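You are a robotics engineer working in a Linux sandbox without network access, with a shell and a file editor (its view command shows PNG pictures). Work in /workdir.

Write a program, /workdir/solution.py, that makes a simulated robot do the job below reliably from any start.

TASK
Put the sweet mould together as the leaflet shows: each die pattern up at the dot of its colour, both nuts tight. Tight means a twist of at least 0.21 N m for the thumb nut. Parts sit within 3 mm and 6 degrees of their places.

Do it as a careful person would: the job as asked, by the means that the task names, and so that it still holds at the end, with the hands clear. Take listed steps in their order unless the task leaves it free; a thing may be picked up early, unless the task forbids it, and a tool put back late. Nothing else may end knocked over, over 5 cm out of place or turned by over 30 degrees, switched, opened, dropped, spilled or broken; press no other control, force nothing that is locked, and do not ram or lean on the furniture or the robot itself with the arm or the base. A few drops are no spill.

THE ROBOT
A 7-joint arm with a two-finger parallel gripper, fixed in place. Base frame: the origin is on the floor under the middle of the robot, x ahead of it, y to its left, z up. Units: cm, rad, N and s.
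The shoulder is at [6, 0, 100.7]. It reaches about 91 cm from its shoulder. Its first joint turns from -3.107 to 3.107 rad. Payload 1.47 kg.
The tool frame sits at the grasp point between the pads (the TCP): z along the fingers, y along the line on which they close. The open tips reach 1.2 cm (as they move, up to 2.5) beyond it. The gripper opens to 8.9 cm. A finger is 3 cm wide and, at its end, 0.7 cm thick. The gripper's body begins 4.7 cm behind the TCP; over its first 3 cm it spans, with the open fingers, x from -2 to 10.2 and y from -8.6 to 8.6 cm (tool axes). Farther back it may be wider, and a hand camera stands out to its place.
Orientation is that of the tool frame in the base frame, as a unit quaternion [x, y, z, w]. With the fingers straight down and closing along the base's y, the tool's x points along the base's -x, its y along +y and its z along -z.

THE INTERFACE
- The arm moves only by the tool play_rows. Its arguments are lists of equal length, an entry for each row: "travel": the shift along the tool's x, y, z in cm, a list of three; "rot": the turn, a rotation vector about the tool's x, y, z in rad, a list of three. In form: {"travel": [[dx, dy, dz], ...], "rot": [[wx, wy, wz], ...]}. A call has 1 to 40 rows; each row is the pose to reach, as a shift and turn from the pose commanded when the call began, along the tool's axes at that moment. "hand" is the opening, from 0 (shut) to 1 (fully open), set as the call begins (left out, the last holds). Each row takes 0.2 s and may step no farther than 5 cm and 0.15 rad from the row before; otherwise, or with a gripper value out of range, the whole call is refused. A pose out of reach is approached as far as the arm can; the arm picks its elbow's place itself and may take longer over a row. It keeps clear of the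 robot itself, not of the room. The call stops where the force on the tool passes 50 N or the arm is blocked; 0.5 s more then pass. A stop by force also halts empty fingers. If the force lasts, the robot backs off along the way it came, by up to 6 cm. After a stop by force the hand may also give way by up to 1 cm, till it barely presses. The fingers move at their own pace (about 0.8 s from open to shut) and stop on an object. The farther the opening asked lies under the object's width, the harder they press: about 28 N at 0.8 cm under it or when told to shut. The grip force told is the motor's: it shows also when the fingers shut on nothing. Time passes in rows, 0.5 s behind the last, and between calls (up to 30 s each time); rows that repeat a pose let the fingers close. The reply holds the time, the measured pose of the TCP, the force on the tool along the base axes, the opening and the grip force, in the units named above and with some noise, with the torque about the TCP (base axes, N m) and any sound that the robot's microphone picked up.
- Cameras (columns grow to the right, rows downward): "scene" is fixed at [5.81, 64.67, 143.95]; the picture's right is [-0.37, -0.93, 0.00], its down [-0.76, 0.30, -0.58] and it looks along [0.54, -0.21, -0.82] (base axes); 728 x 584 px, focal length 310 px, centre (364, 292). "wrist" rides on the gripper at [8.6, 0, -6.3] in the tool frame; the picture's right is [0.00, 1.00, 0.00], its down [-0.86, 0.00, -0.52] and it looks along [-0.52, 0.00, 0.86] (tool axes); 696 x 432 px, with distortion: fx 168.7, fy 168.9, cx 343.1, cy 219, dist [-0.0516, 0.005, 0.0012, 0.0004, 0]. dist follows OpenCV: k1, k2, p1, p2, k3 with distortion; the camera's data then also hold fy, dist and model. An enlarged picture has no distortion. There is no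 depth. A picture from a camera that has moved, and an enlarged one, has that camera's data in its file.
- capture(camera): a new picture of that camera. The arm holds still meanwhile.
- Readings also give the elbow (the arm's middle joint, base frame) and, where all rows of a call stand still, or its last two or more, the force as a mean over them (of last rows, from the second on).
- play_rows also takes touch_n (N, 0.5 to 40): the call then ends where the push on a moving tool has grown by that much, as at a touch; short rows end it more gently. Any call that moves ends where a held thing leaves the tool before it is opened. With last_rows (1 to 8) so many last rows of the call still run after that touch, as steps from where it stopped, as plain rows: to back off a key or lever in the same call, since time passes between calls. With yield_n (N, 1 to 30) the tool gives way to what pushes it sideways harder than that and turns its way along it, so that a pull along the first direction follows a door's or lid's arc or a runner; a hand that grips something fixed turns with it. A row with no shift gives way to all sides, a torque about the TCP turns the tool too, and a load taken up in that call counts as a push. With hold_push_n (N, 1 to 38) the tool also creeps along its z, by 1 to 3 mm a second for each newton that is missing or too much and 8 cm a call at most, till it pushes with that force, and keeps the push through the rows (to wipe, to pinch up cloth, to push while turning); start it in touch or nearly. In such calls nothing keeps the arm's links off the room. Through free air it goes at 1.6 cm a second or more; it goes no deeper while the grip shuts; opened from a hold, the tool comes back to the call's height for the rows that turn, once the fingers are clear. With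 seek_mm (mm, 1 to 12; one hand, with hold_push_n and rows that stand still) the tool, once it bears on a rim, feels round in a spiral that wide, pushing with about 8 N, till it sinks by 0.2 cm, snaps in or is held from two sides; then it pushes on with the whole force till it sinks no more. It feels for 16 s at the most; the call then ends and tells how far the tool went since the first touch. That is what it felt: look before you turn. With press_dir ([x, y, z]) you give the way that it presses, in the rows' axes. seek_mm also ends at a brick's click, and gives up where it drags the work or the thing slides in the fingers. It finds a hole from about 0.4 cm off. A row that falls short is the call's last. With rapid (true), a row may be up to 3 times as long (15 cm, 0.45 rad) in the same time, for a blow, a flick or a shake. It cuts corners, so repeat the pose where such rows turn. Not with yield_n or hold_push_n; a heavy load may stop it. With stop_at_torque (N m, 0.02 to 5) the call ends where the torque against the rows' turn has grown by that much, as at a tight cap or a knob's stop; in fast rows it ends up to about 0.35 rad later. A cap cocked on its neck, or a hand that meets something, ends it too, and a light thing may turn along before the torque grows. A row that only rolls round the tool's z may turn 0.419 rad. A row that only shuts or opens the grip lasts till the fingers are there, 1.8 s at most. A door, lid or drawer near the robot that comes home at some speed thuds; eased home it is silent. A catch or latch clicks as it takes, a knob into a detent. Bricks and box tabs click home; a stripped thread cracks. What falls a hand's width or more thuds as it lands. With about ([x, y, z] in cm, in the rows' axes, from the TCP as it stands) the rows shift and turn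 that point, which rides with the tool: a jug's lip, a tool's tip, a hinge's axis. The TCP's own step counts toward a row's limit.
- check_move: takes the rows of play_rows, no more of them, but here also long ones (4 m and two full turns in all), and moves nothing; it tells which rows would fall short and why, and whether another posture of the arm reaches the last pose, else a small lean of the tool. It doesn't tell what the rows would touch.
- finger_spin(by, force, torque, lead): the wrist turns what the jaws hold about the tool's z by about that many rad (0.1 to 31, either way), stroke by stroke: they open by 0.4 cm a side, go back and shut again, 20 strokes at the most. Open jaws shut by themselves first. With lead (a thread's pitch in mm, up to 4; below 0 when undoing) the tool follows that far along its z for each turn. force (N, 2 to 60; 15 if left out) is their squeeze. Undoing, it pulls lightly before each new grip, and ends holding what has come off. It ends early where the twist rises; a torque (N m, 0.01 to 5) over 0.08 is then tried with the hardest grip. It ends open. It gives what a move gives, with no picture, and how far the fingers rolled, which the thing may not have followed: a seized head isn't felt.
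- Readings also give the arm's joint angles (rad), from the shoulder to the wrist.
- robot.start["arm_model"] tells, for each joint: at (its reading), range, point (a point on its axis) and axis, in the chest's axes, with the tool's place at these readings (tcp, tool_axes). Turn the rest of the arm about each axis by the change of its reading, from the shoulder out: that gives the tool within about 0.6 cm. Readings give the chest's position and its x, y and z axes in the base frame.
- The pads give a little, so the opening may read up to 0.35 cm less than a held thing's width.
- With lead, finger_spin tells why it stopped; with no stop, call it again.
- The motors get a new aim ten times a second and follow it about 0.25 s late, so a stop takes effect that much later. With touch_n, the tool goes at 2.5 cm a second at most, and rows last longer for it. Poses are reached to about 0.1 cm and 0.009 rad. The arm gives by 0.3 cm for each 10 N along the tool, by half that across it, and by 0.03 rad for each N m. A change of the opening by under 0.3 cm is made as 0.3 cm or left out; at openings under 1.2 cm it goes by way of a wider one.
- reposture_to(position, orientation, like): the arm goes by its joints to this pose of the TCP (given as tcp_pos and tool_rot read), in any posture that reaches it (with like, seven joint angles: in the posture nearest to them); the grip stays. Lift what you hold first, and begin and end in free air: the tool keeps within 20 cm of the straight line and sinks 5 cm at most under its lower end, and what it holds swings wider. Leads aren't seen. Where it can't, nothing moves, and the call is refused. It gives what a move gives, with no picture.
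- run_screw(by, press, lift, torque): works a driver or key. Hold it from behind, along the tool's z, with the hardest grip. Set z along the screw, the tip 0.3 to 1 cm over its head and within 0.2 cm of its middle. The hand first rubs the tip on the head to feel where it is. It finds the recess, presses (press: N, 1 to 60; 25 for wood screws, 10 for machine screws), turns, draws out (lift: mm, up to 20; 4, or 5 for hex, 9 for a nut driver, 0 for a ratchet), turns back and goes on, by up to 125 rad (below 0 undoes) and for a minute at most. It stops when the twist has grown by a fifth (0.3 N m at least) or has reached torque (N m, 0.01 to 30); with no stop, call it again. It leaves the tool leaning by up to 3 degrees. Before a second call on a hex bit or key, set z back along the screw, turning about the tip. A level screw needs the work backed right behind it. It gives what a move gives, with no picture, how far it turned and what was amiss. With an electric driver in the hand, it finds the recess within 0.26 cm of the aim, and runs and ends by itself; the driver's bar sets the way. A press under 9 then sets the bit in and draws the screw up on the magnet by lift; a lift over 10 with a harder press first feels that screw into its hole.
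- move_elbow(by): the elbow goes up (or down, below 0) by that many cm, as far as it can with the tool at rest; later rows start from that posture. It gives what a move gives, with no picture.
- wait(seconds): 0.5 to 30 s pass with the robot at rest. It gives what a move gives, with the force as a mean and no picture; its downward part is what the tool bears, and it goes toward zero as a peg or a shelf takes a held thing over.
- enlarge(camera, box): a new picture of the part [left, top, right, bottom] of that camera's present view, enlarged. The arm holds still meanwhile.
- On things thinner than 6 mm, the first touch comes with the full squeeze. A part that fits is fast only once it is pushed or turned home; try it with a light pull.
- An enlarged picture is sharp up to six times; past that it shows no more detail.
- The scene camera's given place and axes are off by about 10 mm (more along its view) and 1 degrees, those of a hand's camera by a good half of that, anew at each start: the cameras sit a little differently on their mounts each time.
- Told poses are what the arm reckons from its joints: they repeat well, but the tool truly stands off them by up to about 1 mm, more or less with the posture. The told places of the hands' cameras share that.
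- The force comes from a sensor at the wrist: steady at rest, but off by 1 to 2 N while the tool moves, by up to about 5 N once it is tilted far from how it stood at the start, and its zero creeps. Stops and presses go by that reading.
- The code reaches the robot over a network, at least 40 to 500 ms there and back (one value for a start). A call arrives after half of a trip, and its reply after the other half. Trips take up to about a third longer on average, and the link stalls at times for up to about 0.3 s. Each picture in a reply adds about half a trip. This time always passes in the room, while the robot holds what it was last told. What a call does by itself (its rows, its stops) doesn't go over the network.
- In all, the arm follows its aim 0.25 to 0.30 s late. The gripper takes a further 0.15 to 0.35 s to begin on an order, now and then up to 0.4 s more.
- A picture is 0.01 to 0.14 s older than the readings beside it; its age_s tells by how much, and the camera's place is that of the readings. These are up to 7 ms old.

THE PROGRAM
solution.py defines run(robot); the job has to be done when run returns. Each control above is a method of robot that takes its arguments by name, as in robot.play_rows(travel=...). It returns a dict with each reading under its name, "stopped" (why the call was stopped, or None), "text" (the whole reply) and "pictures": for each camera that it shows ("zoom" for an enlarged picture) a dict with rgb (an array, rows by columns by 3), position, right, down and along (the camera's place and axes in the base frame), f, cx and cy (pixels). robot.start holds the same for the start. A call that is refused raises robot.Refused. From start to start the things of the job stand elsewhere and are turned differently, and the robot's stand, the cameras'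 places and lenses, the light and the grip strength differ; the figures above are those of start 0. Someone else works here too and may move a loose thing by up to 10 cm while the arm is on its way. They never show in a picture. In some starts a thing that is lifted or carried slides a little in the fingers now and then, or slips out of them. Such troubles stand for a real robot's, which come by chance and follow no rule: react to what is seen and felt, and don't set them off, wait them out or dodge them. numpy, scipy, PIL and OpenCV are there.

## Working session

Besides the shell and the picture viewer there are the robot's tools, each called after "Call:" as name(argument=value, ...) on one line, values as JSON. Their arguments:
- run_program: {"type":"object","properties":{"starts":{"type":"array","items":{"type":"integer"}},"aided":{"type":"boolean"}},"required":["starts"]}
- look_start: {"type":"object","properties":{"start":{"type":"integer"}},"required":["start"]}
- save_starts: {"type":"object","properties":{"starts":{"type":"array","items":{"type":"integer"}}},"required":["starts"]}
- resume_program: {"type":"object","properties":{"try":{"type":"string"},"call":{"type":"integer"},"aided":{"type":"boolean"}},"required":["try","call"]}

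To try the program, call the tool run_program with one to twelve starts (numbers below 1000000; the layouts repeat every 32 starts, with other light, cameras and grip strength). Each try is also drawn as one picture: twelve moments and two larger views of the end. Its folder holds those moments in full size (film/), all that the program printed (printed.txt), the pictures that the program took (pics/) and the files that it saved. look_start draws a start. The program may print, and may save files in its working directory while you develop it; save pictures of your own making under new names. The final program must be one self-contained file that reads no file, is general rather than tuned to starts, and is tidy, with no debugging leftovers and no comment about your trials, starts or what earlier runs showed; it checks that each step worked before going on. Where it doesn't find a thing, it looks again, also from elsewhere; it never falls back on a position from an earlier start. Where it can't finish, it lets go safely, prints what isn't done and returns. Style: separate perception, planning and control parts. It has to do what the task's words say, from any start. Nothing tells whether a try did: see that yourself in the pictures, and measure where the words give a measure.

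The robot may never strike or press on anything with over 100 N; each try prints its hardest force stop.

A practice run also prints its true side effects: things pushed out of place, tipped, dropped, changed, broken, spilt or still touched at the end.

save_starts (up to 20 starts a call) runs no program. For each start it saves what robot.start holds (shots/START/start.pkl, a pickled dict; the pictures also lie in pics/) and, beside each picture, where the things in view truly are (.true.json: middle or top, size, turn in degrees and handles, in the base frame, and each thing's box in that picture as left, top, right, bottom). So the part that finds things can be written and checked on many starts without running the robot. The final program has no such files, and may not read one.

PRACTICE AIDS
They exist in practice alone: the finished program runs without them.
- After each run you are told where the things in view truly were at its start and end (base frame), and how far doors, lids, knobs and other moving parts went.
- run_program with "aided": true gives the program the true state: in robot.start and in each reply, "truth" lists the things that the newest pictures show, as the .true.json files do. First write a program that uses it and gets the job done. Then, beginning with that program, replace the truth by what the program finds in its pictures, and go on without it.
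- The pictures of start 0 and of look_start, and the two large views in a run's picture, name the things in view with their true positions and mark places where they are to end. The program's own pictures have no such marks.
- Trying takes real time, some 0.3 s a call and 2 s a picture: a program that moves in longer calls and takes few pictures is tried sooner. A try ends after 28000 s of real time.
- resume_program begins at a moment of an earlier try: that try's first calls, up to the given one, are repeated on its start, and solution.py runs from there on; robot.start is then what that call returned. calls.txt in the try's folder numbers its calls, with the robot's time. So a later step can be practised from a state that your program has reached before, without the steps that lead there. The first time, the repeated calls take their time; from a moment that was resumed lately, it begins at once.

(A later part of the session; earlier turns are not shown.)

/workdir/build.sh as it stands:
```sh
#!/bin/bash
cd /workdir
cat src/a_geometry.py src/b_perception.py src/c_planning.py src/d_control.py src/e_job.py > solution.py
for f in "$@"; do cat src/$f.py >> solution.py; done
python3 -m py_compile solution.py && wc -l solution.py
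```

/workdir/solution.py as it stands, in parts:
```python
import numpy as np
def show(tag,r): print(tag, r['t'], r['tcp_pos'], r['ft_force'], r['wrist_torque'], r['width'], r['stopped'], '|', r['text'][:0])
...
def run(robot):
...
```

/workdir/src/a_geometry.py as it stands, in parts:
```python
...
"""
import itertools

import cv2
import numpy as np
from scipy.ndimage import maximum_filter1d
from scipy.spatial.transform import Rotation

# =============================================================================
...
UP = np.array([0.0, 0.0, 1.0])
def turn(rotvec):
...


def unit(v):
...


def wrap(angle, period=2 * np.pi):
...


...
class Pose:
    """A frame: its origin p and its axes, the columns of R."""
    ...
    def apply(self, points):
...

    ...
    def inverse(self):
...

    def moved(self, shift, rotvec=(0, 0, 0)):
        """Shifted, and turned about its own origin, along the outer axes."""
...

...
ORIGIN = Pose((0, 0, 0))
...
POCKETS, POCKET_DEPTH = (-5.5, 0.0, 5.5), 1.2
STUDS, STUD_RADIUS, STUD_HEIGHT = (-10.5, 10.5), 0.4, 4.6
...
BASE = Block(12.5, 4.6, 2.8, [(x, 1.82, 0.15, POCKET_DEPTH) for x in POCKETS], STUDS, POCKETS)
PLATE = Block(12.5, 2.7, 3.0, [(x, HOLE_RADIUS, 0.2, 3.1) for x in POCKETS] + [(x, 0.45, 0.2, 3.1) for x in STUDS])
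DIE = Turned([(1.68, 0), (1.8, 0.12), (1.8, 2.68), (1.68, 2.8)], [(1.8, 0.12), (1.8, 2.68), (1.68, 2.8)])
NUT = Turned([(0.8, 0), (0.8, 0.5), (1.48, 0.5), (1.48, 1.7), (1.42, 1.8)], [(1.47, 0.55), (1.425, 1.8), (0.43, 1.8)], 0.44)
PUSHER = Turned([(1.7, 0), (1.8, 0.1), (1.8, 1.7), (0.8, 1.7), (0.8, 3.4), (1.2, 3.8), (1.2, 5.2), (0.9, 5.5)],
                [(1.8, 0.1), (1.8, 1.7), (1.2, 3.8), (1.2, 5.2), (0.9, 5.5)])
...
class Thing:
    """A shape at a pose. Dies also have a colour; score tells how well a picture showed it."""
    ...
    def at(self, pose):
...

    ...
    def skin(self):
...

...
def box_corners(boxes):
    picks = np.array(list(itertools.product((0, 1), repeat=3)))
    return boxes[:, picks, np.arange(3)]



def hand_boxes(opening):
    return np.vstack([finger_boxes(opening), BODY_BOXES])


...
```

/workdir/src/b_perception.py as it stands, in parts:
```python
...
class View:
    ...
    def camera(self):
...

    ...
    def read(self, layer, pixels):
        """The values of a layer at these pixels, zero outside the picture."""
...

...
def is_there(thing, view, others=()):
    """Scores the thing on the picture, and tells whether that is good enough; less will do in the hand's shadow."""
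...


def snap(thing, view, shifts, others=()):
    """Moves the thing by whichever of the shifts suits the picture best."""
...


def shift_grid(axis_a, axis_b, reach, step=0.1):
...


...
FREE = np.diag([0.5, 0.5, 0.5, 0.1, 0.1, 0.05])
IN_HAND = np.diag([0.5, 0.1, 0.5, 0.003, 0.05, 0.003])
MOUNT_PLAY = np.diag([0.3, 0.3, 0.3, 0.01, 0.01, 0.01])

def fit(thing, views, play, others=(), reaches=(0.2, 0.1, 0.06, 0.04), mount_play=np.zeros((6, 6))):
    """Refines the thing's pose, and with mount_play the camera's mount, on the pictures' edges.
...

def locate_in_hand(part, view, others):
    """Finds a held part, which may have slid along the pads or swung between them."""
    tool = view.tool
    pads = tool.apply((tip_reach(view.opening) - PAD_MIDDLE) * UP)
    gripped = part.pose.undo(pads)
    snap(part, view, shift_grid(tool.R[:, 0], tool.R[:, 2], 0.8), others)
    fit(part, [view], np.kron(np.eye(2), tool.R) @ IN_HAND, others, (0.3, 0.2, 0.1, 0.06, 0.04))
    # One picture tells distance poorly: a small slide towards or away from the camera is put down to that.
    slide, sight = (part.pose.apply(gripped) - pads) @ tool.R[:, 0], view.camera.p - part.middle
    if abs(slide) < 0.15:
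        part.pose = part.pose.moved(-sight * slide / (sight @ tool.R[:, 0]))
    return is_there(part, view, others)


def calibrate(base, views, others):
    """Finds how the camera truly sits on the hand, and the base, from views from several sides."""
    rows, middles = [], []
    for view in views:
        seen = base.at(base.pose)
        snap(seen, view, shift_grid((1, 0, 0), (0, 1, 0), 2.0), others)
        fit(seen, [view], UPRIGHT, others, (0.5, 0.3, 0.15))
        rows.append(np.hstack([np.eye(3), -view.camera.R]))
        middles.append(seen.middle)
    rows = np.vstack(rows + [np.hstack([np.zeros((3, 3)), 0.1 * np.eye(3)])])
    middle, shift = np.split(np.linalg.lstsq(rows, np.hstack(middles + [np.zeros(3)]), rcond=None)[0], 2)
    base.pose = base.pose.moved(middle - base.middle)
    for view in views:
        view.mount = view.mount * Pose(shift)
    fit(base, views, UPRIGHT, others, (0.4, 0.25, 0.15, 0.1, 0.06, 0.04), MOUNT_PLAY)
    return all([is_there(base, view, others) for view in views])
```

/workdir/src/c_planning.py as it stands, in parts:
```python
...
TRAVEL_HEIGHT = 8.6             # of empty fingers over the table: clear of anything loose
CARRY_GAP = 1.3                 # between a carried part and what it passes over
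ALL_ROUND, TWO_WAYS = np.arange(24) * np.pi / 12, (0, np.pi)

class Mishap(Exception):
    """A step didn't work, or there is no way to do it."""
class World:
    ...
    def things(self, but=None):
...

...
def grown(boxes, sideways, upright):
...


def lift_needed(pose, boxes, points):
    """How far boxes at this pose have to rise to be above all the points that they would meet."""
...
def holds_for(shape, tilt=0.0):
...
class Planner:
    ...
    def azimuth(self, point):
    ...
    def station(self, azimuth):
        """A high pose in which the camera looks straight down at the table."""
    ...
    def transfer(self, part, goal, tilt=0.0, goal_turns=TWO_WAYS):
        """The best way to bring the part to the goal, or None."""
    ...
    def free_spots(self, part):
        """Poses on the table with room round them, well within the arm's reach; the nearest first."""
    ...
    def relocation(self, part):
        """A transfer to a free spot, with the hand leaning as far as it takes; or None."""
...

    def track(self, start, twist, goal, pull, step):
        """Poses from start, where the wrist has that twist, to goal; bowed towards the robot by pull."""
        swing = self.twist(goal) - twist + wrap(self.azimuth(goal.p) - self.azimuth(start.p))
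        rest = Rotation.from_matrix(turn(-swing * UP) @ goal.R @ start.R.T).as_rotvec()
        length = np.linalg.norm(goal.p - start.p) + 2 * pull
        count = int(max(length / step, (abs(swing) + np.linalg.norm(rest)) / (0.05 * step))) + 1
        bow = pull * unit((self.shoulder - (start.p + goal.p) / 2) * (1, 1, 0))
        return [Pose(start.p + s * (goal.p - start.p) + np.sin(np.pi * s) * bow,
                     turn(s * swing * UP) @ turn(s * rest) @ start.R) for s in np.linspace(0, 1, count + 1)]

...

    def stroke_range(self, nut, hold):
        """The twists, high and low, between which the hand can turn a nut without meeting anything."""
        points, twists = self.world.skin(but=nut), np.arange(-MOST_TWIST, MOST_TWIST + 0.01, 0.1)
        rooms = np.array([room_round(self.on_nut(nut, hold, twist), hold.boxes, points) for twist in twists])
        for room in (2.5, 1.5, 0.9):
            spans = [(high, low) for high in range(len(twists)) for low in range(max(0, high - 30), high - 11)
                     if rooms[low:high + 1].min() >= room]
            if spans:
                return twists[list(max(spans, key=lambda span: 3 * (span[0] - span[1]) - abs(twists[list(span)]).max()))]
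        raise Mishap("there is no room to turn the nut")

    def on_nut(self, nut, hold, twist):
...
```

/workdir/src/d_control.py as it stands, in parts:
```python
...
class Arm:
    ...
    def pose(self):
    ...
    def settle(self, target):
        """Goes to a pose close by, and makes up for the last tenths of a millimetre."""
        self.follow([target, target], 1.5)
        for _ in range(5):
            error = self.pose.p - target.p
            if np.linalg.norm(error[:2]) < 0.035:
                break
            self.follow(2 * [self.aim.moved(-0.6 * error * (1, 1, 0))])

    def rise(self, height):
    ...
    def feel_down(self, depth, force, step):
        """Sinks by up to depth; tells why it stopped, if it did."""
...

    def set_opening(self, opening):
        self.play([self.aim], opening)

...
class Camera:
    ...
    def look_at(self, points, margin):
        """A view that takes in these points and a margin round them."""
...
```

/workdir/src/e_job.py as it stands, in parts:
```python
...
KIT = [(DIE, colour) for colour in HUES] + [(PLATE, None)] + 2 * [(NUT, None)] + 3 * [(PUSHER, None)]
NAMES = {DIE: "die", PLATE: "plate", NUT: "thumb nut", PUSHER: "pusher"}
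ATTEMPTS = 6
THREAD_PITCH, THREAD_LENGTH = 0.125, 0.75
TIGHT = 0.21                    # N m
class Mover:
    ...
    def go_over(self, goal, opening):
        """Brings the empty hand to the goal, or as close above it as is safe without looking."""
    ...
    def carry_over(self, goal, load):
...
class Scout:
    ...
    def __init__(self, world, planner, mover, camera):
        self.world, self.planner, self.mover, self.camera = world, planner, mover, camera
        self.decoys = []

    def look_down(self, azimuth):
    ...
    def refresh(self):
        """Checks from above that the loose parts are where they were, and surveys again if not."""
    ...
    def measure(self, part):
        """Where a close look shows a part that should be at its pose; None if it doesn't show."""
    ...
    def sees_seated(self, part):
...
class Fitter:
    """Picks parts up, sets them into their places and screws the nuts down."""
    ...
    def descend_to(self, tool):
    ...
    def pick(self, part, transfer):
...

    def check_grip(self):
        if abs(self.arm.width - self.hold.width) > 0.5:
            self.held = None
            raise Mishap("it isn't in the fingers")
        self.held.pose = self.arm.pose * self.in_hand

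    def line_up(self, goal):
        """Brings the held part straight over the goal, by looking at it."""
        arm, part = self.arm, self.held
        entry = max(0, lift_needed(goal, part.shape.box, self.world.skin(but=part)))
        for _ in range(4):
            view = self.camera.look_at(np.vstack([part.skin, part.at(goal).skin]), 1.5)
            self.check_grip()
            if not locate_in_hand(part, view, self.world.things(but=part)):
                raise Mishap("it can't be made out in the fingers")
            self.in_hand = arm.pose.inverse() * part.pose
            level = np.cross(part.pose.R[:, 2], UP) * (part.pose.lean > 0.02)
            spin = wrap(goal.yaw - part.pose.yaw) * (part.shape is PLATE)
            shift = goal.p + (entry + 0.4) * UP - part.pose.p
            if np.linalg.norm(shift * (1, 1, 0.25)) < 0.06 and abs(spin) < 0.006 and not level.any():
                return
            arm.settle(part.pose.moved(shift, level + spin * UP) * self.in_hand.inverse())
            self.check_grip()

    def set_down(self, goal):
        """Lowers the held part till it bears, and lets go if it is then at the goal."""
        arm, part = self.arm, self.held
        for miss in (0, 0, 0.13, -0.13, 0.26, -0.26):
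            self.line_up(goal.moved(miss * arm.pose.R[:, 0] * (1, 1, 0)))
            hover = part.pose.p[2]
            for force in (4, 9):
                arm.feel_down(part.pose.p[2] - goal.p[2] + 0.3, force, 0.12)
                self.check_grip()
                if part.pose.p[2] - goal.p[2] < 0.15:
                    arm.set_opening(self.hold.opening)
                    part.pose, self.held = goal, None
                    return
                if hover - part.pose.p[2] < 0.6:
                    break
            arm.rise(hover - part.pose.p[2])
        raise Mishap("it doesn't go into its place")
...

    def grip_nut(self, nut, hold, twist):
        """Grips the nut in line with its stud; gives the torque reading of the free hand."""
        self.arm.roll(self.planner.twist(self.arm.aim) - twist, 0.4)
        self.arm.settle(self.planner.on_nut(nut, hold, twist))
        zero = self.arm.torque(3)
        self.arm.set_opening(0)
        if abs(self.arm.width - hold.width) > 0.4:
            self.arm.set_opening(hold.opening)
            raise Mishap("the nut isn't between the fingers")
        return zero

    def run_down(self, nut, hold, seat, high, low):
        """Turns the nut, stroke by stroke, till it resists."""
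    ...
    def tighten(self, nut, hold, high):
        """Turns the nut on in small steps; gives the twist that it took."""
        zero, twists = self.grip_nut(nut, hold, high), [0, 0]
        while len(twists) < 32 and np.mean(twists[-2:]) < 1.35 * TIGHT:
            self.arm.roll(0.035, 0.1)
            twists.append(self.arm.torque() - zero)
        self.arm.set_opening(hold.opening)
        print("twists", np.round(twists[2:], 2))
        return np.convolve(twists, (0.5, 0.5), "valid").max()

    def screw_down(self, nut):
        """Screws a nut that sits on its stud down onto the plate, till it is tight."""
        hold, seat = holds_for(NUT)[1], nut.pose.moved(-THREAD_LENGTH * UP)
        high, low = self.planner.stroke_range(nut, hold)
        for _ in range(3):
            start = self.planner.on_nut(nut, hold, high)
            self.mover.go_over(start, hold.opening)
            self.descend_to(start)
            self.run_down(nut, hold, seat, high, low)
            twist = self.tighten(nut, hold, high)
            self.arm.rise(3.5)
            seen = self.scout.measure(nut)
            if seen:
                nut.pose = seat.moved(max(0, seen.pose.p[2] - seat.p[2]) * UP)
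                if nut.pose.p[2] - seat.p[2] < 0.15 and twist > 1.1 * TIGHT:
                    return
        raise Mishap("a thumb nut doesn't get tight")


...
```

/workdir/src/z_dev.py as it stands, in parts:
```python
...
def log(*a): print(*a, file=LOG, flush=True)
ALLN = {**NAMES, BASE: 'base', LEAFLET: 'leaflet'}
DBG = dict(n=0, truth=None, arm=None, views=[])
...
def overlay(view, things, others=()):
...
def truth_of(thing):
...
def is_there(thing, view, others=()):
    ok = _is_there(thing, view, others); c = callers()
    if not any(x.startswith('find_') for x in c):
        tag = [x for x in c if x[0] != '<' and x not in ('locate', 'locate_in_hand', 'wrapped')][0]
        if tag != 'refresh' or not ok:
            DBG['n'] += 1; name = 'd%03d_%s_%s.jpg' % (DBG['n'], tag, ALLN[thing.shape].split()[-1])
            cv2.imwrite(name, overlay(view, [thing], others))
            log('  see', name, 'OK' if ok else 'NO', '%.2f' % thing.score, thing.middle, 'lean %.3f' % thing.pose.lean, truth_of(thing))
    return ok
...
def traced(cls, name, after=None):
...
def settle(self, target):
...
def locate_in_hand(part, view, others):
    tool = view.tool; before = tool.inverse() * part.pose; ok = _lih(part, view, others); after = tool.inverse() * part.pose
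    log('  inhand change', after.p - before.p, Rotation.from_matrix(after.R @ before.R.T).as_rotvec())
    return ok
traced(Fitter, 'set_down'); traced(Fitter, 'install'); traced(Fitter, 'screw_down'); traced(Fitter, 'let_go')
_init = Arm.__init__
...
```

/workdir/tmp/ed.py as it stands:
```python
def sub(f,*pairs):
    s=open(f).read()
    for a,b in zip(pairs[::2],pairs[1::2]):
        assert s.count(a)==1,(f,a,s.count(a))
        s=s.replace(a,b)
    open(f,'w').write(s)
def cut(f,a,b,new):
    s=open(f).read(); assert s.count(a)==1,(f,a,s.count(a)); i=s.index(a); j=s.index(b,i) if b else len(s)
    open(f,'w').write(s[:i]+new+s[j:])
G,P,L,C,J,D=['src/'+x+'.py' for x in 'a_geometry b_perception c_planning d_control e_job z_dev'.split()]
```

```bash
cd /workdir; for f in runs/01[345]_start*/log.txt; do grep -n -B4 -A6 "left the\|isn't in the fingers\|carry_over" $f | grep -E "^[0-9]+.(pick t|  play|  survey)" | cut -c1-230 | sed "s#^#${f:5:10} #"; done | head -50
```

```text
014_start0 88-  play ['feel_down', 'pick'] t 186.5 [21.712 65.456 77.869] F [0.2, -0.1, 0.1] Tz 0.0 w 5.0 g 0.1 q7 1.543  []
014_start0 89-  play ['set_opening', 'pick'] t 188.3 [21.712 65.486 77.919] F [0.2, -0.1, 0.1] Tz 0.0 w 3.6 g 28.0 q7 1.543  []
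014_start0 92:  play ['follow', 'carry_over'] t 192.8 [26.095 54.375 80.504] F [0.1, 0.3, -0.2] Tz 0.0 w 2.4 g 0.8 q7 1.555 stopped in row 11: the held thing left the tool; the commanded pose is []
014_start0 95-  survey cpu 6.3 plate[51.  53.1]:0.94 yellow[24.8 56.9]:0.92 thumb nut[50.6 36. ]:0.89 thumb nut[55.  26.6]:0.88 pusher[62.1 21.6]:0.69 pusher[29.  42.3]:0.68 pusher[46.7 30.4]:0.68
014_start0 98-pick t 204.5 die[24.801 56.859 75.361]
015_start0 151-  play ['feel_down', 'descend_to'] t 305.8 [50.615 35.967 76.94 ] F [0.2, -0.3, 0.4] Tz -0.02 w 4.32 g 0.1 q7 -1.285  []
015_start0 152-  play ['set_opening', 'pick'] t 307.3 [50.605 35.967 76.93 ] F [0.3, -0.4, 0.2] Tz -0.02 w 2.92 g 27.9 q7 -1.285  []
015_start0 155:  play ['follow', 'carry_over'] t 309.5 [50.605 35.829 81.075] F [0.0, -0.2, -0.1] Tz -0.02 w 0.0 g 15.0 q7 -1.246 stopped in row 5: the held thing left the tool; the commanded pose is  []
015_start0 158-  survey cpu 4.0 thumb nut[50.7 36. ]:0.90 thumb nut[55.  26.6]:0.89 pusher[46.6 30.5]:0.73 pusher[62.  21.6]:0.72 pusher[29.  42.4]:0.66
015_start0 161-pick t 320.1 thumb nut[50.712 36.005 74.886]
015_start4 86-  play ['feel_down', 'descend_to'] t 180.3 [17.487 78.014 77.777] F [0.2, -0.2, 0.2] Tz 0.02 w 4.96 g 0.0 q7 0.457  []
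015_start4 87-  play ['set_opening', 'pick'] t 182.1 [17.497 78.014 77.797] F [0.3, -0.2, 0.3] Tz 0.02 w 3.52 g 28.1 q7 0.457  []
015_start4 90:  play ['follow', 'carry_over'] t 185.4 [12.697 70.844 79.187] F [0.2, 0.0, -0.1] Tz 0.01 w 0.0 g 14.7 q7 0.696 stopped in row 7: the held thing left the tool; the commanded pose is  []
015_start4 93-  survey cpu 6.8 thumb nut[41.4 37. ]:0.98 plate[18.3 48.9]:0.94 yellow[15.6 75.6]:0.91 thumb nut[47.2 23.8]:0.90 pusher[55.5 31.1]:0.78 pusher[55.7 41.7]:0.76 pusher[30.9 34. ]:0.75
015_start6 235-  play ['feel_down', 'descend_to'] t 564.9 [ 40.061 -29.032  76.942] F [0.2, 0.2, 0.3] Tz 0.0 w 4.39 g 0.1 q7 -1.037  []
015_start6 236-  play ['set_opening', 'pick'] t 566.4 [ 40.051 -28.992  76.922] F [0.0, 0.2, 0.5] Tz 0.0 w 2.97 g 28.1 q7 -1.037  []
015_start6 239:  play ['follow', 'carry_over'] t 570.0 [ 42.941 -21.342  81.382] F [-0.3, 0.1, 0.7] Tz 0.0 w 0.0 g 16.6 q7 -1.159 stopped in row 7: the held thing left the tool; the commanded pose is  []
015_start6 242-  survey cpu 4.2 thumb nut[ 41.8 -24.7]:0.91 pusher[ 58.  -19.5]:0.71 pusher[49.9 -8.7]:0.70 pusher[ 40.1 -15.9]:0.64
015_start6 245-pick t 581.0 thumb nut[ 41.811 -24.7    74.841]
015_start7 355-  play ['feel_down', 'descend_to'] t 880.1 [73.599 17.823 79.936] F [0.5, 0.3, 0.3] Tz 0.0 w 3.79 g 0.1 q7 -1.262  []
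015_start7 356-  play ['set_opening', 'pick'] t 881.6 [73.599 17.833 79.936] F [0.5, 0.2, 0.4] Tz 0.0 w 2.35 g 28.0 q7 -1.262  []
015_start7 359:  play ['follow', 'carry_over'] t 887.7 [56.696 27.263 87.895] F [0.5, 0.7, 0.2] Tz 0.0 w 0.0 g 22.6 q7 -1.15 stopped in row 4: the held thing left the tool; the commanded pose is  []
015_start7 362-  survey cpu 3.9 pusher[57.6 26.8]:0.79
015_start7 365-pick t 897.5 pusher[57.59  26.795 76.781]
```

```bash
cd /workdir; grep -l finger_spin runs/*/solution.py | head; for f in $(grep -l finger_spin runs/*/calls.txt); do echo $f; grep -n "finger_spin" $(dirname $f)/solution.py | cut -c1-200; grep -v "^ *$" $(dirname $f)/printed.txt | grep -i -E "spin|roll|twist|stopped" | cut -c1-260 | head -12; done 2>/dev/null | head -60; cat runs/013_start1/printed.txt runs/015_start2/printed.txt
```

```text
runs/007_start1/solution.py
runs/008_start1/solution.py
runs/010_start1/solution.py
runs/007_start1/calls.txt
58:        a.up(robot.finger_spin(by=31 if i else 6.28,lead=1.25,torque=.3)); a.sync(); st(a,'spin'); log(a.last['joint angles'],a.last["joints allow a turn about the tool's z of"]); a.zoom([*T,82],4,
    a.up(robot.finger_spin(by=31 if i else 6.28,lead=1.25,torque=.3)); a.sync(); st(a,'spin'); log(a.last['joint angles'],a.last["joints allow a turn about the tool's z of"]); a.zoom([*T,82],4,'nut')
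runs/008_start1/calls.txt
68:        a.up(robot.finger_spin(by=31 if i else 6.28,lead=1.25,torque=.3)); a.sync(); st(a,'spin'); log(a.last['joint angles']); a.zoom([*T,82],4,'nut')
runs/009_start1/calls.txt
runs/010_start1/calls.txt
77:        a.up(robot.finger_spin(by=1,force=f,torque=t,lead=1.25)); a.sync(); st(a,'spin'); log(yaw(a)); tr(robot,'nut')
thumb nut: it can't be made out in the fingers
twists [0.26 0.2  0.16 0.18 0.19 0.17 0.09 0.1  0.08 0.06 0.22 0.26]
twists [0.18 0.25 0.33 0.22 0.21 0.21 0.19 0.17 0.16 0.11 0.09 0.18]
done
die: it isn't where it was
twists [0.16 0.19 0.17 0.22 0.29 0.21 0.2  0.18 0.16 0.14 0.09 0.02 0.09 0.19 0.21 0.24 0.24 0.19 0.18 0.16 0.11 0.11 0.1  0.07 0.08 0.15 0.16 0.2  0.23 0.21]
twists [ 0.04  0.06  0.09  0.11  0.16  0.14 -0.01  0.12  0.11  0.05  0.01  0.07  0.1   0.14  0.17  0.18  0.18  0.25  0.21  0.19  0.18  0.15  0.16  0.13  0.07  0.04  0.16  0.21  0.24  0.24]
done
```

```bash
cd /workdir; ls runs/010_start1 | head -20; sed -n 55,90p runs/010_start1/solution.py | cut -c1-200; cat runs/010_start1/log.txt 2>/dev/null | cut -c1-330 | tail -30; grep -E "spin" -A1 runs/008_start1/log.txt | cut -c1-400 | tail; grep -h twists runs/015_start[03-9]/printed.txt
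```

```text
calls.txt
film
film.png
log.txt
pics
printed.txt
solution.py
def prep(robot,a):
    P=[29.91,31.56]
    a.go([*P,90],D(-48.8),hand=.8); near(a,[*P,77.3]); a.go(a.cp,hand=.5); st(a,'grip plate')
    a.go([*P,85.5]); a.go([*B,85.5],down(BA)); near(a,[*B,85.5]); st(a,'hover')
    a.go(a.cp-[0,0,5.8],step=.15,touch_n=8); st(a,'ins')
    a.go(a.cp,hand=.8); a.go([*B,88])
    N=[41.53,19.48]
    a.go([*N,88],D(-45),hand=.5); near(a,[*N,77.0]); a.go(a.cp,hand=.24); st(a,'grip nut'); a.go([*N,85.2])
    T=B+10.5*U; near(a,[*T,85.2]); st(a,'hover')
    a.go(a.cp-[0,0,2.5],step=.1,touch_n=3); st(a,'touch')
def roll(a,ang,dz=0,step=.3,hold=0,**kw):
    n=max(1,int(np.ceil(abs(ang)/step))); f=[(i+1)/n for i in range(n)]+[1]*hold
    r=a.up(a.r.play_rows(travel=[[0,0,dz*x] for x in f],rot=[[0,0,ang*x] for x in f],**kw))
    if r['stopped']: a.sync()
    else: a.cp=a.cp+a.cR@[0,0,dz]; a.cR=a.cR@Rot.from_rotvec([0,0,ang]).as_matrix()
    return r
def yaw(a): return np.degrees(np.arctan2(-a.R[1,0],-a.R[0,0])).round(1)
def run(robot):
    robot.start=robot.wait(seconds=.5)
    a=A(robot); T=B+10.5*U; st(a); tr(robot,'nut')
    roll(a,-3.0); near(a,[*T,82.9],D(yaw(a)))
    for f,t in((60,.25),(60,.3),(60,.4)):
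        a.up(robot.finger_spin(by=1,force=f,torque=t,lead=1.25)); a.sync(); st(a,'spin'); log(yaw(a)); tr(robot,'nut')
    roll(a,-1.0)
    a.go(a.cp,hand=0); st(a,'grip')
    for i in range(10):
        roll(a,.04,hold=2); log(yaw(a),a.last['wrist_torque'],a.last['width'],a.last['finger_force'])
    for t,s in((.2,.03),(.25,.03),(.3,.03),(.25,.1),(.3,.1),(.3,.4)):
        a.go(a.cp,hand=.45); roll(a,-.6);a.go(a.cp,hand=0); 
        roll(a,.8,step=s,stop_at_torque=t); st(a,str((t,s))); log(yaw(a))
    tr(robot,'nut')
spin t 243.1 p [46.15, 33.33, 82.87] F [0.0, -0.5, 0.0] [-0.06, -0.59, 0.04] T [0.09, 0.01, 0.02] w 4.49 g 0.0 | ['fingers rolled: 0.995', 'strokes: 2']
136.7
   truth [([46.1, 33.4, 80.7], -16.0, 0), ([55.0, 30.8, 74.9], 52.0, 0)]
spin t 251.9 p [46.13, 33.39, 82.86] F [0.2, -0.3, 0.1] [0.13, -0.13, 0.07] T [0.06, 0.03, 0.02] w 4.51 g 0.0 | ['fingers rolled: 0.995', 'strokes: 1']
79.6
   truth [([46.1, 33.4, 80.7], -17.0, 0), ([55.0, 30.8, 74.9], 52.0, 0)]
grip t 255.9 p [46.14, 33.33, 82.85] F [0.6, 0.4, -0.2] [-0.01, -0.12, 0.08] T [0.18, -0.17, 0.04] w 3.0 g 19.9 | []
134.8 [0.12, -0.03, 0.1] 2.95 20.3
132.4 [0.17, -0.06, 0.12] 2.95 20.0
130.3 [0.03, 0.03, 0.22] 2.95 20.4
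127.9 [-0.02, 0.05, 0.28] 2.95 20.5
125.7 [-0.02, 0.1, 0.28] 2.95 19.9
123.4 [0.11, -0.08, 0.2] 2.95 20.0
120.9 [-0.01, 0.1, 0.16] 3.0 20.5
118.7 [0.03, 0.12, 0.17] 3.0 19.7
116.4 [0.09, -0.07, 0.14] 3.0 20.7
114.1 [0.01, 0.12, 0.13] 3.0 19.9
(0.2, 0.03) t 274.6 p [46.14, 33.35, 82.82] F [0.0, 0.3, 0.0]  T [0.0, 0.04, -0.08] w 2.95 g 19.8 | ['stopped in row 2: the torque grew by the amount asked; the commanded pose is now the measured one']
147.6
(0.25, 0.03) t 281.3 p [46.11, 33.37, 82.83] F [-0.2, 0.1, -0.3]  T [-0.01, 0.02, -0.07] w 2.95 g 19.5 | ['stopped in row 7: the torque grew by the amount asked; the commanded pose is now the measured one']
171.7
(0.3, 0.03) t 288.9 p [46.13, 33.37, 82.84] F [-0.1, 0.1, -0.2]  T [0.05, 0.04, 0.07] w 2.95 g 19.3 | ['stopped in row 10: the torque grew by the amount asked; the commanded pose is now the measured one']
-168.1
(0.25, 0.1) t 295.8 p [46.16, 33.35, 82.86] F [-0.3, -0.5, -0.1]  T [0.06, -0.03, 0.16] w 3.0 g 19.7 | []
-179.4
(0.3, 0.1) t 303.4 p [46.16, 33.34, 82.87] F [0.4, -0.2, 0.0]  T [0.09, -0.02, 0.31] w 2.95 g 20.0 | []
169.9
(0.3, 0.4) t 308.7 p [46.18, 33.33, 82.83] F [0.0, -1.4, 0.4]  T [0.01, -0.04, 0.13] w 3.0 g 19.6 | []
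157.7
   truth [([46.1, 33.4, 80.7], -19.0, 0), ([55.0, 30.8, 74.9], 52.0, 0)]
spin t 58.2 p [46.11, 33.36, 83.52] F [0.1, -0.3, -0.2] [0.0, -0.17, -0.09] T [0.06, 0.02, 0.0] w 4.51 g 0.1 | ['fingers rolled: 6.283', 'strokes: 3']
[1.014, 0.36, -0.34, 2.002, 0.166, 0.81, 1.36]
--
spin t 125.2 p [46.18, 33.33, 83.18] F [0.0, -0.4, 0.0] [0.02, -0.51, 0.17] T [0.07, 0.0, 0.01] w 4.51 g 0.0 | ['fingers rolled: 17.628', 'strokes: 7']
[1.468, 0.504, -0.852, 1.983, 0.511, 0.881, 3.054]
--
spin t 202.1 p [46.14, 33.36, 82.86] F [0.0, -0.1, -0.4] [-0.08, 0.04, -0.34] T [0.02, 0.01, 0.02] w 4.51 g 0.1 | ['fingers rolled: 14.923', 'strokes: 7']
[1.007, 0.368, -0.339, 2.011, 0.188, 0.787, 2.506]
twists [0.14 0.19 0.22 0.26 0.34]
twists [0.17 0.22 0.23 0.22 0.16 0.14 0.07 0.18 0.24 0.28 0.28 0.36]
twists [0.18 0.18 0.2  0.28 0.25 0.22 0.23 0.19 0.15 0.1  0.1  0.16 0.18 0.25 0.32]
twists [0.02 0.03 0.06 0.06 0.09 0.13 0.18 0.2  0.26 0.24 0.26 0.19 0.1  0.16 0.11 0.08 0.09 0.16 0.15 0.24 0.32 0.29]
twists [0.21 0.18 0.05 0.13 0.1  0.15 0.26 0.3  0.31]
twists [0.06 0.08 0.09 0.09 0.17 0.18 0.22 0.25 0.21 0.21 0.2  0.15 0.15 0.08 0.14 0.21 0.23 0.33 0.36]
twists [0.09 0.08 0.11 0.14 0.15 0.22 0.22 0.28 0.33]
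twists [0.04 0.08 0.07 0.09 0.16 0.18 0.24 0.21 0.2  0.17 0.13 0.1  0.1  0.17 0.2  0.25 0.24 0.29 0.36]
twists [0.05 0.09 0.1  0.14 0.17 0.21 0.24 0.33]
twists [0.25 0.35]
twists [0.16 0.19 0.2  0.31 0.26]
twists [0.04 0.05 0.07 0.1  0.13 0.12 0.14 0.19 0.18 0.22 0.21 0.29 0.27 0.23 0.22 0.19 0.17 0.13 0.1  0.1  0.18 0.24 0.27 0.3  0.24 0.26 0.23 0.2  0.18 0.14]
twists [0.2  0.25 0.23 0.2  0.16 0.15 0.08 0.18 0.23 0.31 0.32]
twists [0.02 0.06 0.07 0.14 0.16 0.19 0.17 0.21 0.21 0.19 0.11 0.16 0.2  0.26 0.28 0.32]
```

```bash
cd /workdir; grep -n "run_down" runs/013_start1/log.txt | head -40 | cut -c1-200 | tail -22; grep -n "tighten\|grip_nut" runs/013_start1/log.txt | sed -n 10,20p | cut -c1-160
```

```text
(no output)
```

```bash
cd /workdir; grep -n "play" runs/015_start2/log.txt | grep -n -E "run_down|tighten" | head -28 | cut -c1-170 | tail -8; grep -n "torque grew" runs/015_start2/log.txt | cut -c1-200
```

```text
65:240:  play ['roll', 'run_down'] t 561.2 [61.136 31.956 82.83 ] F [-1.6, 1.7, -0.2] Tz -0.02 w 2.95 g 21.9 q7 1.391  []
66:241:  play ['set_opening', 'run_down'] t 562.6 [61.196 31.886 82.86 ] F [0.3, 0.4, 0.0] Tz -0.01 w 3.67 g 0.0 q7 1.393  []
68:244:  play ['roll', 'run_down'] t 573.8 [61.186 31.896 82.77 ] F [2.0, -0.5, 0.0] Tz -0.01 w 3.0 g 21.6 q7 1.391  []
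69:245:  play ['set_opening', 'run_down'] t 575.1 [61.086 31.976 82.76 ] F [0.6, -0.1, -0.1] Tz 0.0 w 3.67 g 0.1 q7 1.393  []
71:248:  play ['roll', 'run_down'] t 590.2 [61.116 31.926 82.77 ] F [-1.1, -0.4, 0.1] Tz -0.09 w 2.95 g 21.9 q7 0.389 stopped in row 9: the torque grew by the amount aske
72:249:  play ['set_opening', 'run_down'] t 591.5 [61.146 31.926 82.8  ] F [0.4, 0.3, -0.7] Tz 0.0 w 3.67 g 0.1 q7 0.389  []
74:252:  play ['set_opening', 'tighten'] t 629.3 [61.176 31.926 82.75 ] F [0.1, 0.5, -0.2] Tz 0.0 w 3.67 g 0.1 q7 -0.386  []
84:294:  play ['roll', 'run_down'] t 710.4 [61.12  10.986 83.51 ] F [-0.7, 2.6, -0.1] Tz 0.04 w 2.95 g 21.8 q7 1.272  []
248:  play ['roll', 'run_down'] t 590.2 [61.116 31.926 82.77 ] F [-1.1, -0.4, 0.1] Tz -0.09 w 2.95 g 21.9 q7 0.389 stopped in row 9: the torque grew by the amount asked; the commanded p []
342:  play ['roll', 'run_down'] t 875.0 [61.14  10.946 82.8  ] F [-0.8, 1.5, 0.1] Tz -0.02 w 2.95 g 22.4 q7 0.204 stopped in row 9: the torque grew by the amount asked; the commanded p []
```

```bash
cd /workdir; grep -E " (59[0-9]|600)\.[0-9] s" runs/015_start2/calls.txt; cat > solution.py <<'E'
import numpy as np
def still(n): return dict(travel=[[0,0,0]]*n, rot=[[0,0,0]]*n)
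def run(robot):
    def roll(a,step,**k):
        n=int(abs(a)/step-1e-9)+1
        return robot.play_rows(travel=[[0,0,0]]*n, rot=[[0,0,a*(i+1)/n] for i in range(n)], **k)
    def yaw():
        r=robot.enlarge(camera='wrist',box=[250,150,450,330])
        t=[t for t in r['truth'] if 'nut' in t['name'] and t['centre'][2]>78][0]
        return {k:v for k,v in t.items() if k in('turn','yaw','turn_deg','centre')} or t
    print(robot.start['width'],robot.start['wrist_torque'],yaw())
    for i in range(10):
        r=roll(.07,.1); print(i,r['wrist_torque'][2],r['width'],yaw())
    for step in (.035,.1,.1,.2,.4):
        robot.play_rows(**still(1),hand=.41); roll(-1.1,.4); robot.play_rows(**still(1),hand=0)
        r=roll(1.1,step); print('step',step,r['wrist_torque'][2],yaw())
    robot.play_rows(**still(1),hand=.41)
    print(yaw())
E
```

```text
400 590.2 s play_rows
401 591.5 s play_rows
402 593.3 s play_rows
403 594.4 s play_rows
404 595.3 s play_rows
405 596.3 s play_rows
406 597.6 s play_rows
407 598.6 s play_rows
408 599.5 s play_rows
409 600.5 s play_rows
```

```bash
cd /workdir; sed -i "s/^    print(robot.start\['width'\].*/    roll(-1.1,.4); robot.play_rows(**still(1),hand=0); print(yaw())/" solution.py; cat solution.py | sed -n 10,13p
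```

```text
        return {k:v for k,v in t.items() if k in('turn','yaw','turn_deg','centre')} or t
    roll(-1.1,.4); robot.play_rows(**still(1),hand=0); print(yaw())
    for i in range(10):
        r=roll(.07,.1); print(i,r['wrist_torque'][2],r['width'],yaw())
```

Call:
resume_program(try="015_start2", call=401, aided=true)

```text
start 2: the program ran to its end; ended at 658 s after 50 calls; force stops 0; side effects: none; picture: runs/017_start2/film.png
truly, at the start (base frame, cm): pink die middle [52.0, 52.0, 75.4], turned 113.0 degrees; green die middle [50.2, 44.6, 75.4], turned -114.0 degrees; yellow die middle [63.1, 40.6, 75.4], turned -19.0 degrees; mould plate middle [46.9, 22.9, 75.5], turned -102.0 degrees; wooden pusher middle [60.2, -10.2, 76.8], turned 25.0 degrees; wooden pusher middle [60.2, 0.5, 76.8], turned -58.0 degrees; wooden pusher middle [46.6, 4.8, 76.8], turned -31.0 degrees; thumb nut middle [51.7, -6.7, 74.9], turned -15.0 degrees; thumb nut middle [52.0, -11.9, 74.9], turned 90.0 degrees; bamboo posy middle [53.2, -37.5, 79.1], turned -35.0 degrees
truly, at the end (base frame, cm): pink die middle [61.2, 27.0, 77.0], turned 153.0 degrees; green die middle [61.2, 21.5, 77.0], turned -144.0 degrees; yellow die middle [61.2, 16.0, 77.0], turned -34.0 degrees; mould plate middle [61.2, 21.5, 78.3], turned -90.0 degrees; wooden pusher middle [60.2, -10.2, 76.8], turned 25.0 degrees; wooden pusher middle [60.2, 0.5, 76.8], turned -58.0 degrees; wooden pusher middle [46.6, 4.8, 76.8], turned -31.0 degrees; thumb nut middle [61.2, 32.0, 80.7], turned -17.0 degrees; thumb nut middle [52.0, -11.9, 74.9], turned 90.0 degrees; mould leaflet middle [83.9, 13.4, 87.3], turned -75.0 degrees
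{'centre': [61.2, 32.0, 80.7], 'yaw': -6.0}
0 0.2 2.95 {'centre': [61.2, 32.0, 80.7], 'yaw': -9.0}
1 0.25 2.95 {'centre': [61.2, 32.0, 80.7], 'yaw': -12.0}
2 0.2 2.95 {'centre': [61.2, 32.0, 80.7], 'yaw': -13.0}
3 0.15 3.0 {'centre': [61.2, 32.0, 80.7], 'yaw': -14.0}
4 0.07 3.0 {'centre': [61.2, 32.0, 80.7], 'yaw': -14.0}
5 0.03 2.95 {'centre': [61.2, 32.0, 80.7], 'yaw': -14.0}
6 0.21 2.92 {'centre': [61.2, 32.0, 80.7], 'yaw': -14.0}
7 0.22 2.95 {'centre': [61.2, 32.0, 80.7], 'yaw': -14.0}
8 0.15 3.0 {'centre': [61.2, 32.0, 80.7], 'yaw': -14.0}
9 0.14 3.0 {'centre': [61.2, 32.0, 80.7], 'yaw': -14.0}
step 0.035 0.17 {'centre': [61.2, 32.0, 80.7], 'yaw': -15.0}
step 0.1 0.11 {'centre': [61.2, 32.0, 80.7], 'yaw': -15.0}
step 0.1 0.08 {'centre': [61.2, 32.0, 80.7], 'yaw': -16.0}
step 0.2 0.01 {'centre': [61.2, 32.0, 80.7], 'yaw': -16.0}
step 0.4 0.04 {'centre': [61.2, 32.0, 80.7], 'yaw': -17.0}
{'centre': [61.2, 32.0, 80.7], 'yaw': -17.0}
```

```bash
cd /workdir; cp -r src src_v1; cat > tmp/e1.py <<'E'
exec(open('tmp/ed.py').read())
sub(G,'from scipy.ndimage import maximum_filter1d\n','from scipy.ndimage import maximum_filter1d\nfrom scipy.spatial import ConvexHull\n',
 '''    return boxes[:, picks, np.arange(3)]



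''','''    return boxes[:, picks, np.arange(3)]


''')
sub(P,'''IN_HAND = np.diag([0.5, 0.1, 0.5, 0.003, 0.05, 0.003])
''','''SUNK_IN_HAND = np.diag([0.03, 0.1, 0.5, 0.003, 0.002, 0.003])
SWUNG_IN_HAND = np.diag([0.5, 0.1, 0.5, 0.003, 0.05, 0.003])
''')
cut(P,'def locate_in_hand','def calibrate','''def locate_in_hand(part, view, others):
    """Finds a held part. It is taken to be where it was, or else to have sunk between the
    pads, unless the picture clearly speaks for a slide sideways or a swing."""
    x, _, z = view.tool.R.T
    guesses = []
    for doubt, shifts, play in ((0, np.zeros((1, 3)), SUNK_IN_HAND),
                                (0.04, np.outer(np.arange(-0.6, 1.3, 0.1), z), SUNK_IN_HAND),
                                (0.15, shift_grid(x, z, 0.8), SWUNG_IN_HAND)):
        guess = part.at(part.pose)
        snap(guess, view, shifts, others)
        fit(guess, [view], np.kron(np.eye(2), view.tool.R) @ play, others, (0.2, 0.1, 0.06, 0.04))
        if is_there(guess, view, others):
            guesses.append((guess.score - doubt, guess.pose))
    if guesses:
        part.pose = max(guesses, key=lambda guess: guess[0])[1]
    return bool(guesses)


''')
cut(L,'    def track(','    def stroke_range','''    def over_table(self, points):
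        """Whether all these points are over the part of the table that is known."""
        sides = ConvexHull(np.array(self.world.footholds)[:, :2]).equations
        return (points[:, :2] @ sides[:, :2].T + sides[:, 2]).max() < 4

    def track(self, start, twist, goal, bow, step):
        """Poses from start, where the wrist has that twist, to goal; bowed to the left by bow."""
        swing = self.twist(goal) - twist + wrap(self.azimuth(goal.p) - self.azimuth(start.p))
        rest = Rotation.from_matrix(turn(-swing * UP) @ goal.R @ start.R.T).as_rotvec()
        length = np.hypot(np.linalg.norm(goal.p - start.p), np.pi * bow)
        count = int(max(length / step, (abs(swing) + np.linalg.norm(rest)) / (0.05 * step))) + 1
        left = unit(np.cross(UP, goal.p - start.p) + 1e-9)
        return [Pose(start.p + s * (goal.p - start.p) + np.sin(np.pi * s) * bow * left,
                     turn(s * swing * UP) @ turn(s * rest) @ start.R) for s in np.linspace(0, 1, count + 1)]

    def route(self, start, twist, goal, opening, load=None):
        """Poses from straight above start to straight above goal, over everything in between.
        A load is kept low, and goes round things rather than over them."""
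        points, step = self.world.skin(but=load), 1.5 if load else 2.8
        side, floor = step / 2 + 0.8, self.world.table_z + (0 if load else TRAVEL_HEIGHT - CARRY_GAP)
        bodies = [(ORIGIN, grown(hand_boxes(opening), side, CARRY_GAP))]
        if load:
            bodies.append((start.inverse() * load.pose, grown(load.shape.box, side, CARRY_GAP)))

        def least_height(tool):
            return tool.p[2] + max(max(lift_needed(tool * place, boxes, points),
                                       floor - (tool * place).apply(box_corners(boxes))[..., 2].min())
                                   for place, boxes in bodies)

        best = np.inf, None
        for bow in BOWS:
            cost, track = 0.3 * abs(bow), self.track(start, twist, goal, bow, step)
            if load:
                place, box = bodies[1]
                cost += step * sum(np.isfinite(lift_needed(tool * place, box, points)) for tool in track)
                cost += 50 * (bow and not self.over_table(np.array([(tool * place).p for tool in track])))
            if cost >= best[0]:
                continue
            least = np.array([least_height(tool) if load else max(least_height(tool), tool.p[2]) for tool in track])
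            least = maximum_filter1d(least, 3)
            heights = np.minimum(np.maximum.accumulate(least), np.maximum.accumulate(least[::-1])[::-1])
            poses = [tool.moved((height - tool.p[2]) * UP) for tool, height in zip(track, heights)]
            cost += heights.max() - max(heights[0], heights[-1])
            if cost < best[0] and min(map(self.reach_left, poses)) > 0:
                best = cost, poses
        if best[1] is None:
            raise Mishap("there is no free way for the hand")
        return best[1]

''')
sub(L,"ALL_ROUND, TWO","BOWS = (0, 4, -4, 8, -8, 12, -12, 17, -17)\nALL_ROUND, TWO")
sub(C,'''        for _ in range(5):
            error = self.pose.p - target.p
            if np.linalg.norm(error[:2]) < 0.035:''','''        for _ in range(3):
            error = self.pose.p - target.p
            if np.linalg.norm(error[:2]) < 0.06:''',
'''    def set_opening(''','''    def feel_round(self, force):
        """Presses down and circles till what is held sinks into its hole."""
        self.play(20 * [self.aim], hold_push_n=force, seek_mm=3)
        self.aim = self.pose

    def set_opening(''')
cut(J,'    def check_grip','    def grip_nut','''    def check_grip(self):
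        if abs(self.arm.width - self.hold.width) > 0.5:
            raise Mishap("it has slipped")
        self.held.pose = self.arm.pose * self.in_hand

    def line_up(self, goal):
        """Brings the held part straight over the goal, by looking at it."""
        arm, part = self.arm, self.held
        entry = max(0, lift_needed(goal, part.shape.box, self.world.skin(but=part)))
        for _ in range(3):
            view = self.camera.look_at(np.vstack([part.skin, part.at(goal).skin]), 1.5)
            self.check_grip()
            if not locate_in_hand(part, view, self.world.things(but=part)):
                raise Mishap("it can't be made out in the fingers")
            self.in_hand = arm.pose.inverse() * part.pose
            level = np.cross(part.pose.R[:, 2], UP) * (part.pose.lean > 0.02)
            spin = wrap(goal.yaw - part.pose.yaw) * (part.shape is PLATE)
            shift = goal.p + (entry + 0.4) * UP - part.pose.p
            if np.linalg.norm(shift * (1, 1, 0.25)) < 0.09 and abs(spin) < 0.006 and not level.any():
                return
            arm.settle(part.pose.moved(shift, level + spin * UP) * self.in_hand.inverse())
            self.check_grip()

    def set_down(self, goal):
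        """Lowers the held part till it bears, and lets go if it is then at the goal."""
        arm, part = self.arm, self.held
        for _ in range(3):
            self.line_up(goal)
            hover = part.pose.p[2]
            arm.feel_down(hover - goal.p[2] + 0.3, 4, 0.12)
            self.check_grip()
            if part.pose.p[2] - goal.p[2] > 0.15:
                arm.feel_round(10)
                self.check_grip()
            if part.pose.p[2] - goal.p[2] < 0.15:
                arm.set_opening(self.hold.opening)
                part.pose, self.held = goal, None
                return
            arm.rise(hover - part.pose.p[2])
        raise Mishap("it doesn't go into its place")

    def transport(self, part, transfer):
        self.pick(part, transfer)
        self.mover.carry_over(transfer.goal * transfer.grasp, part)
        self.check_grip()
        self.set_down(transfer.goal)

    def let_go(self):
        """Frees the hand after a mishap: a held part is set down on the table first."""
        arm, part, self.held = self.arm, self.held, None
        if part and arm.width > self.hold.width - 1:
            part.pose = arm.pose * self.in_hand
            with suppress(Mishap, StopIteration):
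                self.mover.carry_over(next(self.planner.free_spots(part)) * self.in_hand.inverse(), part)
            if arm.width > self.hold.width - 1:
                arm.feel_down((arm.pose * self.in_hand).p[2] - self.world.table_z + 0.5, 5, 0.25)
                arm.set_opening(arm.width + 1.2)

    def install(self, wanted):
        """Brings a part to the pose of wanted."""
        world = self.world
        for _ in range(3):
            self.scout.refresh()
            parts = [part for part in world.loose if (part.shape, part.colour) == (wanted.shape, wanted.colour)]
            if not parts:
                raise Mishap("it can't be found")
            parts.sort(key=lambda part: np.linalg.norm(part.middle - wanted.middle))
            for part in parts:
                if transfer := self.planner.transfer(part, wanted.pose):
                    self.transport(part, transfer)
                    self.arm.rise(3.5)
                    if not self.scout.sees_seated(part):
                        raise Mishap("it doesn't sit in its place")
                    world.loose.remove(part)
                    world.fitted.append(part)
                    return part
            if not (transfer := self.planner.relocation(parts[0])):
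                break
            self.transport(parts[0], transfer)
        raise Mishap("the hand can't get at it")

''')
sub(G,'import itertools\n','import itertools\nfrom contextlib import suppress\n')
cut(J,'    def screw_down',None,'''    def screw_down(self, nut, seat):
        """Screws a nut that sits on its stud down to its seat on the plate, till it is tight."""
        hold = holds_for(NUT)[1]
        high, low = self.planner.stroke_range(nut, hold)
        for margin in (1.15, 1.1, 1.0):
            start = self.planner.on_nut(nut, hold, high)
            self.mover.go_over(start, hold.opening)
            self.descend_to(start)
            self.run_down(nut, hold, seat, high, low)
            twist = self.tighten(nut, hold, high)
            self.arm.rise(3.5)
            if seen := self.scout.measure(nut):
                nut.pose = nut.pose.moved((max(seen.pose.p[2], seat.p[2]) - nut.pose.p[2]) * UP)
                if nut.pose.p[2] - seat.p[2] < 0.15 and twist > margin * TIGHT:
                    return
        raise Mishap("it doesn't get tight")


class Job:
    """The leaflet's steps in their order, each tried again after a mishap."""

    def __init__(self, robot):
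        self.fitter, self.troubles = Fitter(robot), (Mishap, robot.Refused)
        self.world, self.scout = self.fitter.world, self.fitter.scout

    def step(self, name, action, *arguments):
        for _ in range(ATTEMPTS):
            try:
                return action(*arguments)
            except self.troubles as trouble:
                print(f"{name}: {trouble}")
                with suppress(*self.troubles):
                    self.fitter.let_go()
                self.world.loose = []
        raise Mishap(f"{name}, and the steps after it")

    def place(self, x, z):
        return self.world.base.pose * Pose((x, 0, z))

    def assemble(self):
        install, floor = self.fitter.install, BASE.height - POCKET_DEPTH
        self.step("finding the base", self.scout.find_base)
        colours = self.step("measuring the base", self.scout.measure_base)
        for x, colour in zip(POCKETS, colours):
            self.step(f"fitting the {colour} die", install, Thing(DIE, self.place(x, floor), colour))
        self.step("fitting the plate", install, Thing(PLATE, self.place(0, BASE.height)))
        for count, x in enumerate(STUDS, 1):
            seat = self.place(x, BASE.height + PLATE.height)
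            nut = self.step(f"putting on thumb nut {count}", install, Thing(NUT, seat.moved(THREAD_LENGTH * UP)))
            self.step(f"tightening thumb nut {count}", self.fitter.screw_down, nut, seat)
        for count, x in enumerate(POCKETS, 1):
            self.step(f"fitting pusher {count}", install, Thing(PUSHER, self.place(x, floor + DIE.height)))

    def withdraw(self):
        planner = self.fitter.planner
        with suppress(*self.troubles):
            self.fitter.mover.go_over(planner.station(planner.azimuth(self.fitter.arm.pose.p)), 0)


def run(robot):
    job = Job(robot)
    try:
        job.assemble()
        print("Done: the mould is put together.")
    except Mishap as mishap:
        print(f"Not done: {mishap}.")
    job.withdraw()
''')
sub(J,'''NAMES = {DIE: "die", PLATE: "plate", NUT: "thumb nut", PUSHER: "pusher"}\n''','','        self.decoys = []\n','','''        print("twists", np.round(twists[2:], 2))\n''','')
sub(D,"ALLN = {**NAMES, BASE","ALLN = {DIE: 'die', PLATE: 'plate', NUT: 'thumb nut', PUSHER: 'pusher', BASE",
 "if tag != 'refresh' or not ok:","if (tag != 'refresh' or not ok) and 'locate_in_hand' not in c:",
 "    log('  inhand change',","    _is_there(part, view, others); DBG['n'] += 1; name = 'd%03d_inhand.jpg' % DBG['n']; cv2.imwrite(name, overlay(view, [part], others))\n    log('  see', name, 'OK' if ok else 'NO', '%.2f' % part.score, part.middle, 'lean %.3f' % part.pose.lean, truth_of(part))\n    log('  inhand change',",
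 "traced(Fitter, 'set_down');","traced(Fitter, 'tighten', lambda s, r, *a: r); traced(Planner, 'route', lambda s, r, st, tw, goal, op, load=None: load and 'n %d top %.1f bow %.1f' % (len(r), max(p.p[2] for p in r) - st.p[2], np.linalg.norm((r[len(r) // 2].p - (st.p + goal.p) / 2)[:2])))\ntraced(Fitter, 'set_down');")
E
python3 tmp/e1.py && ./build.sh z_dev
```

```text
1435 solution.py
```

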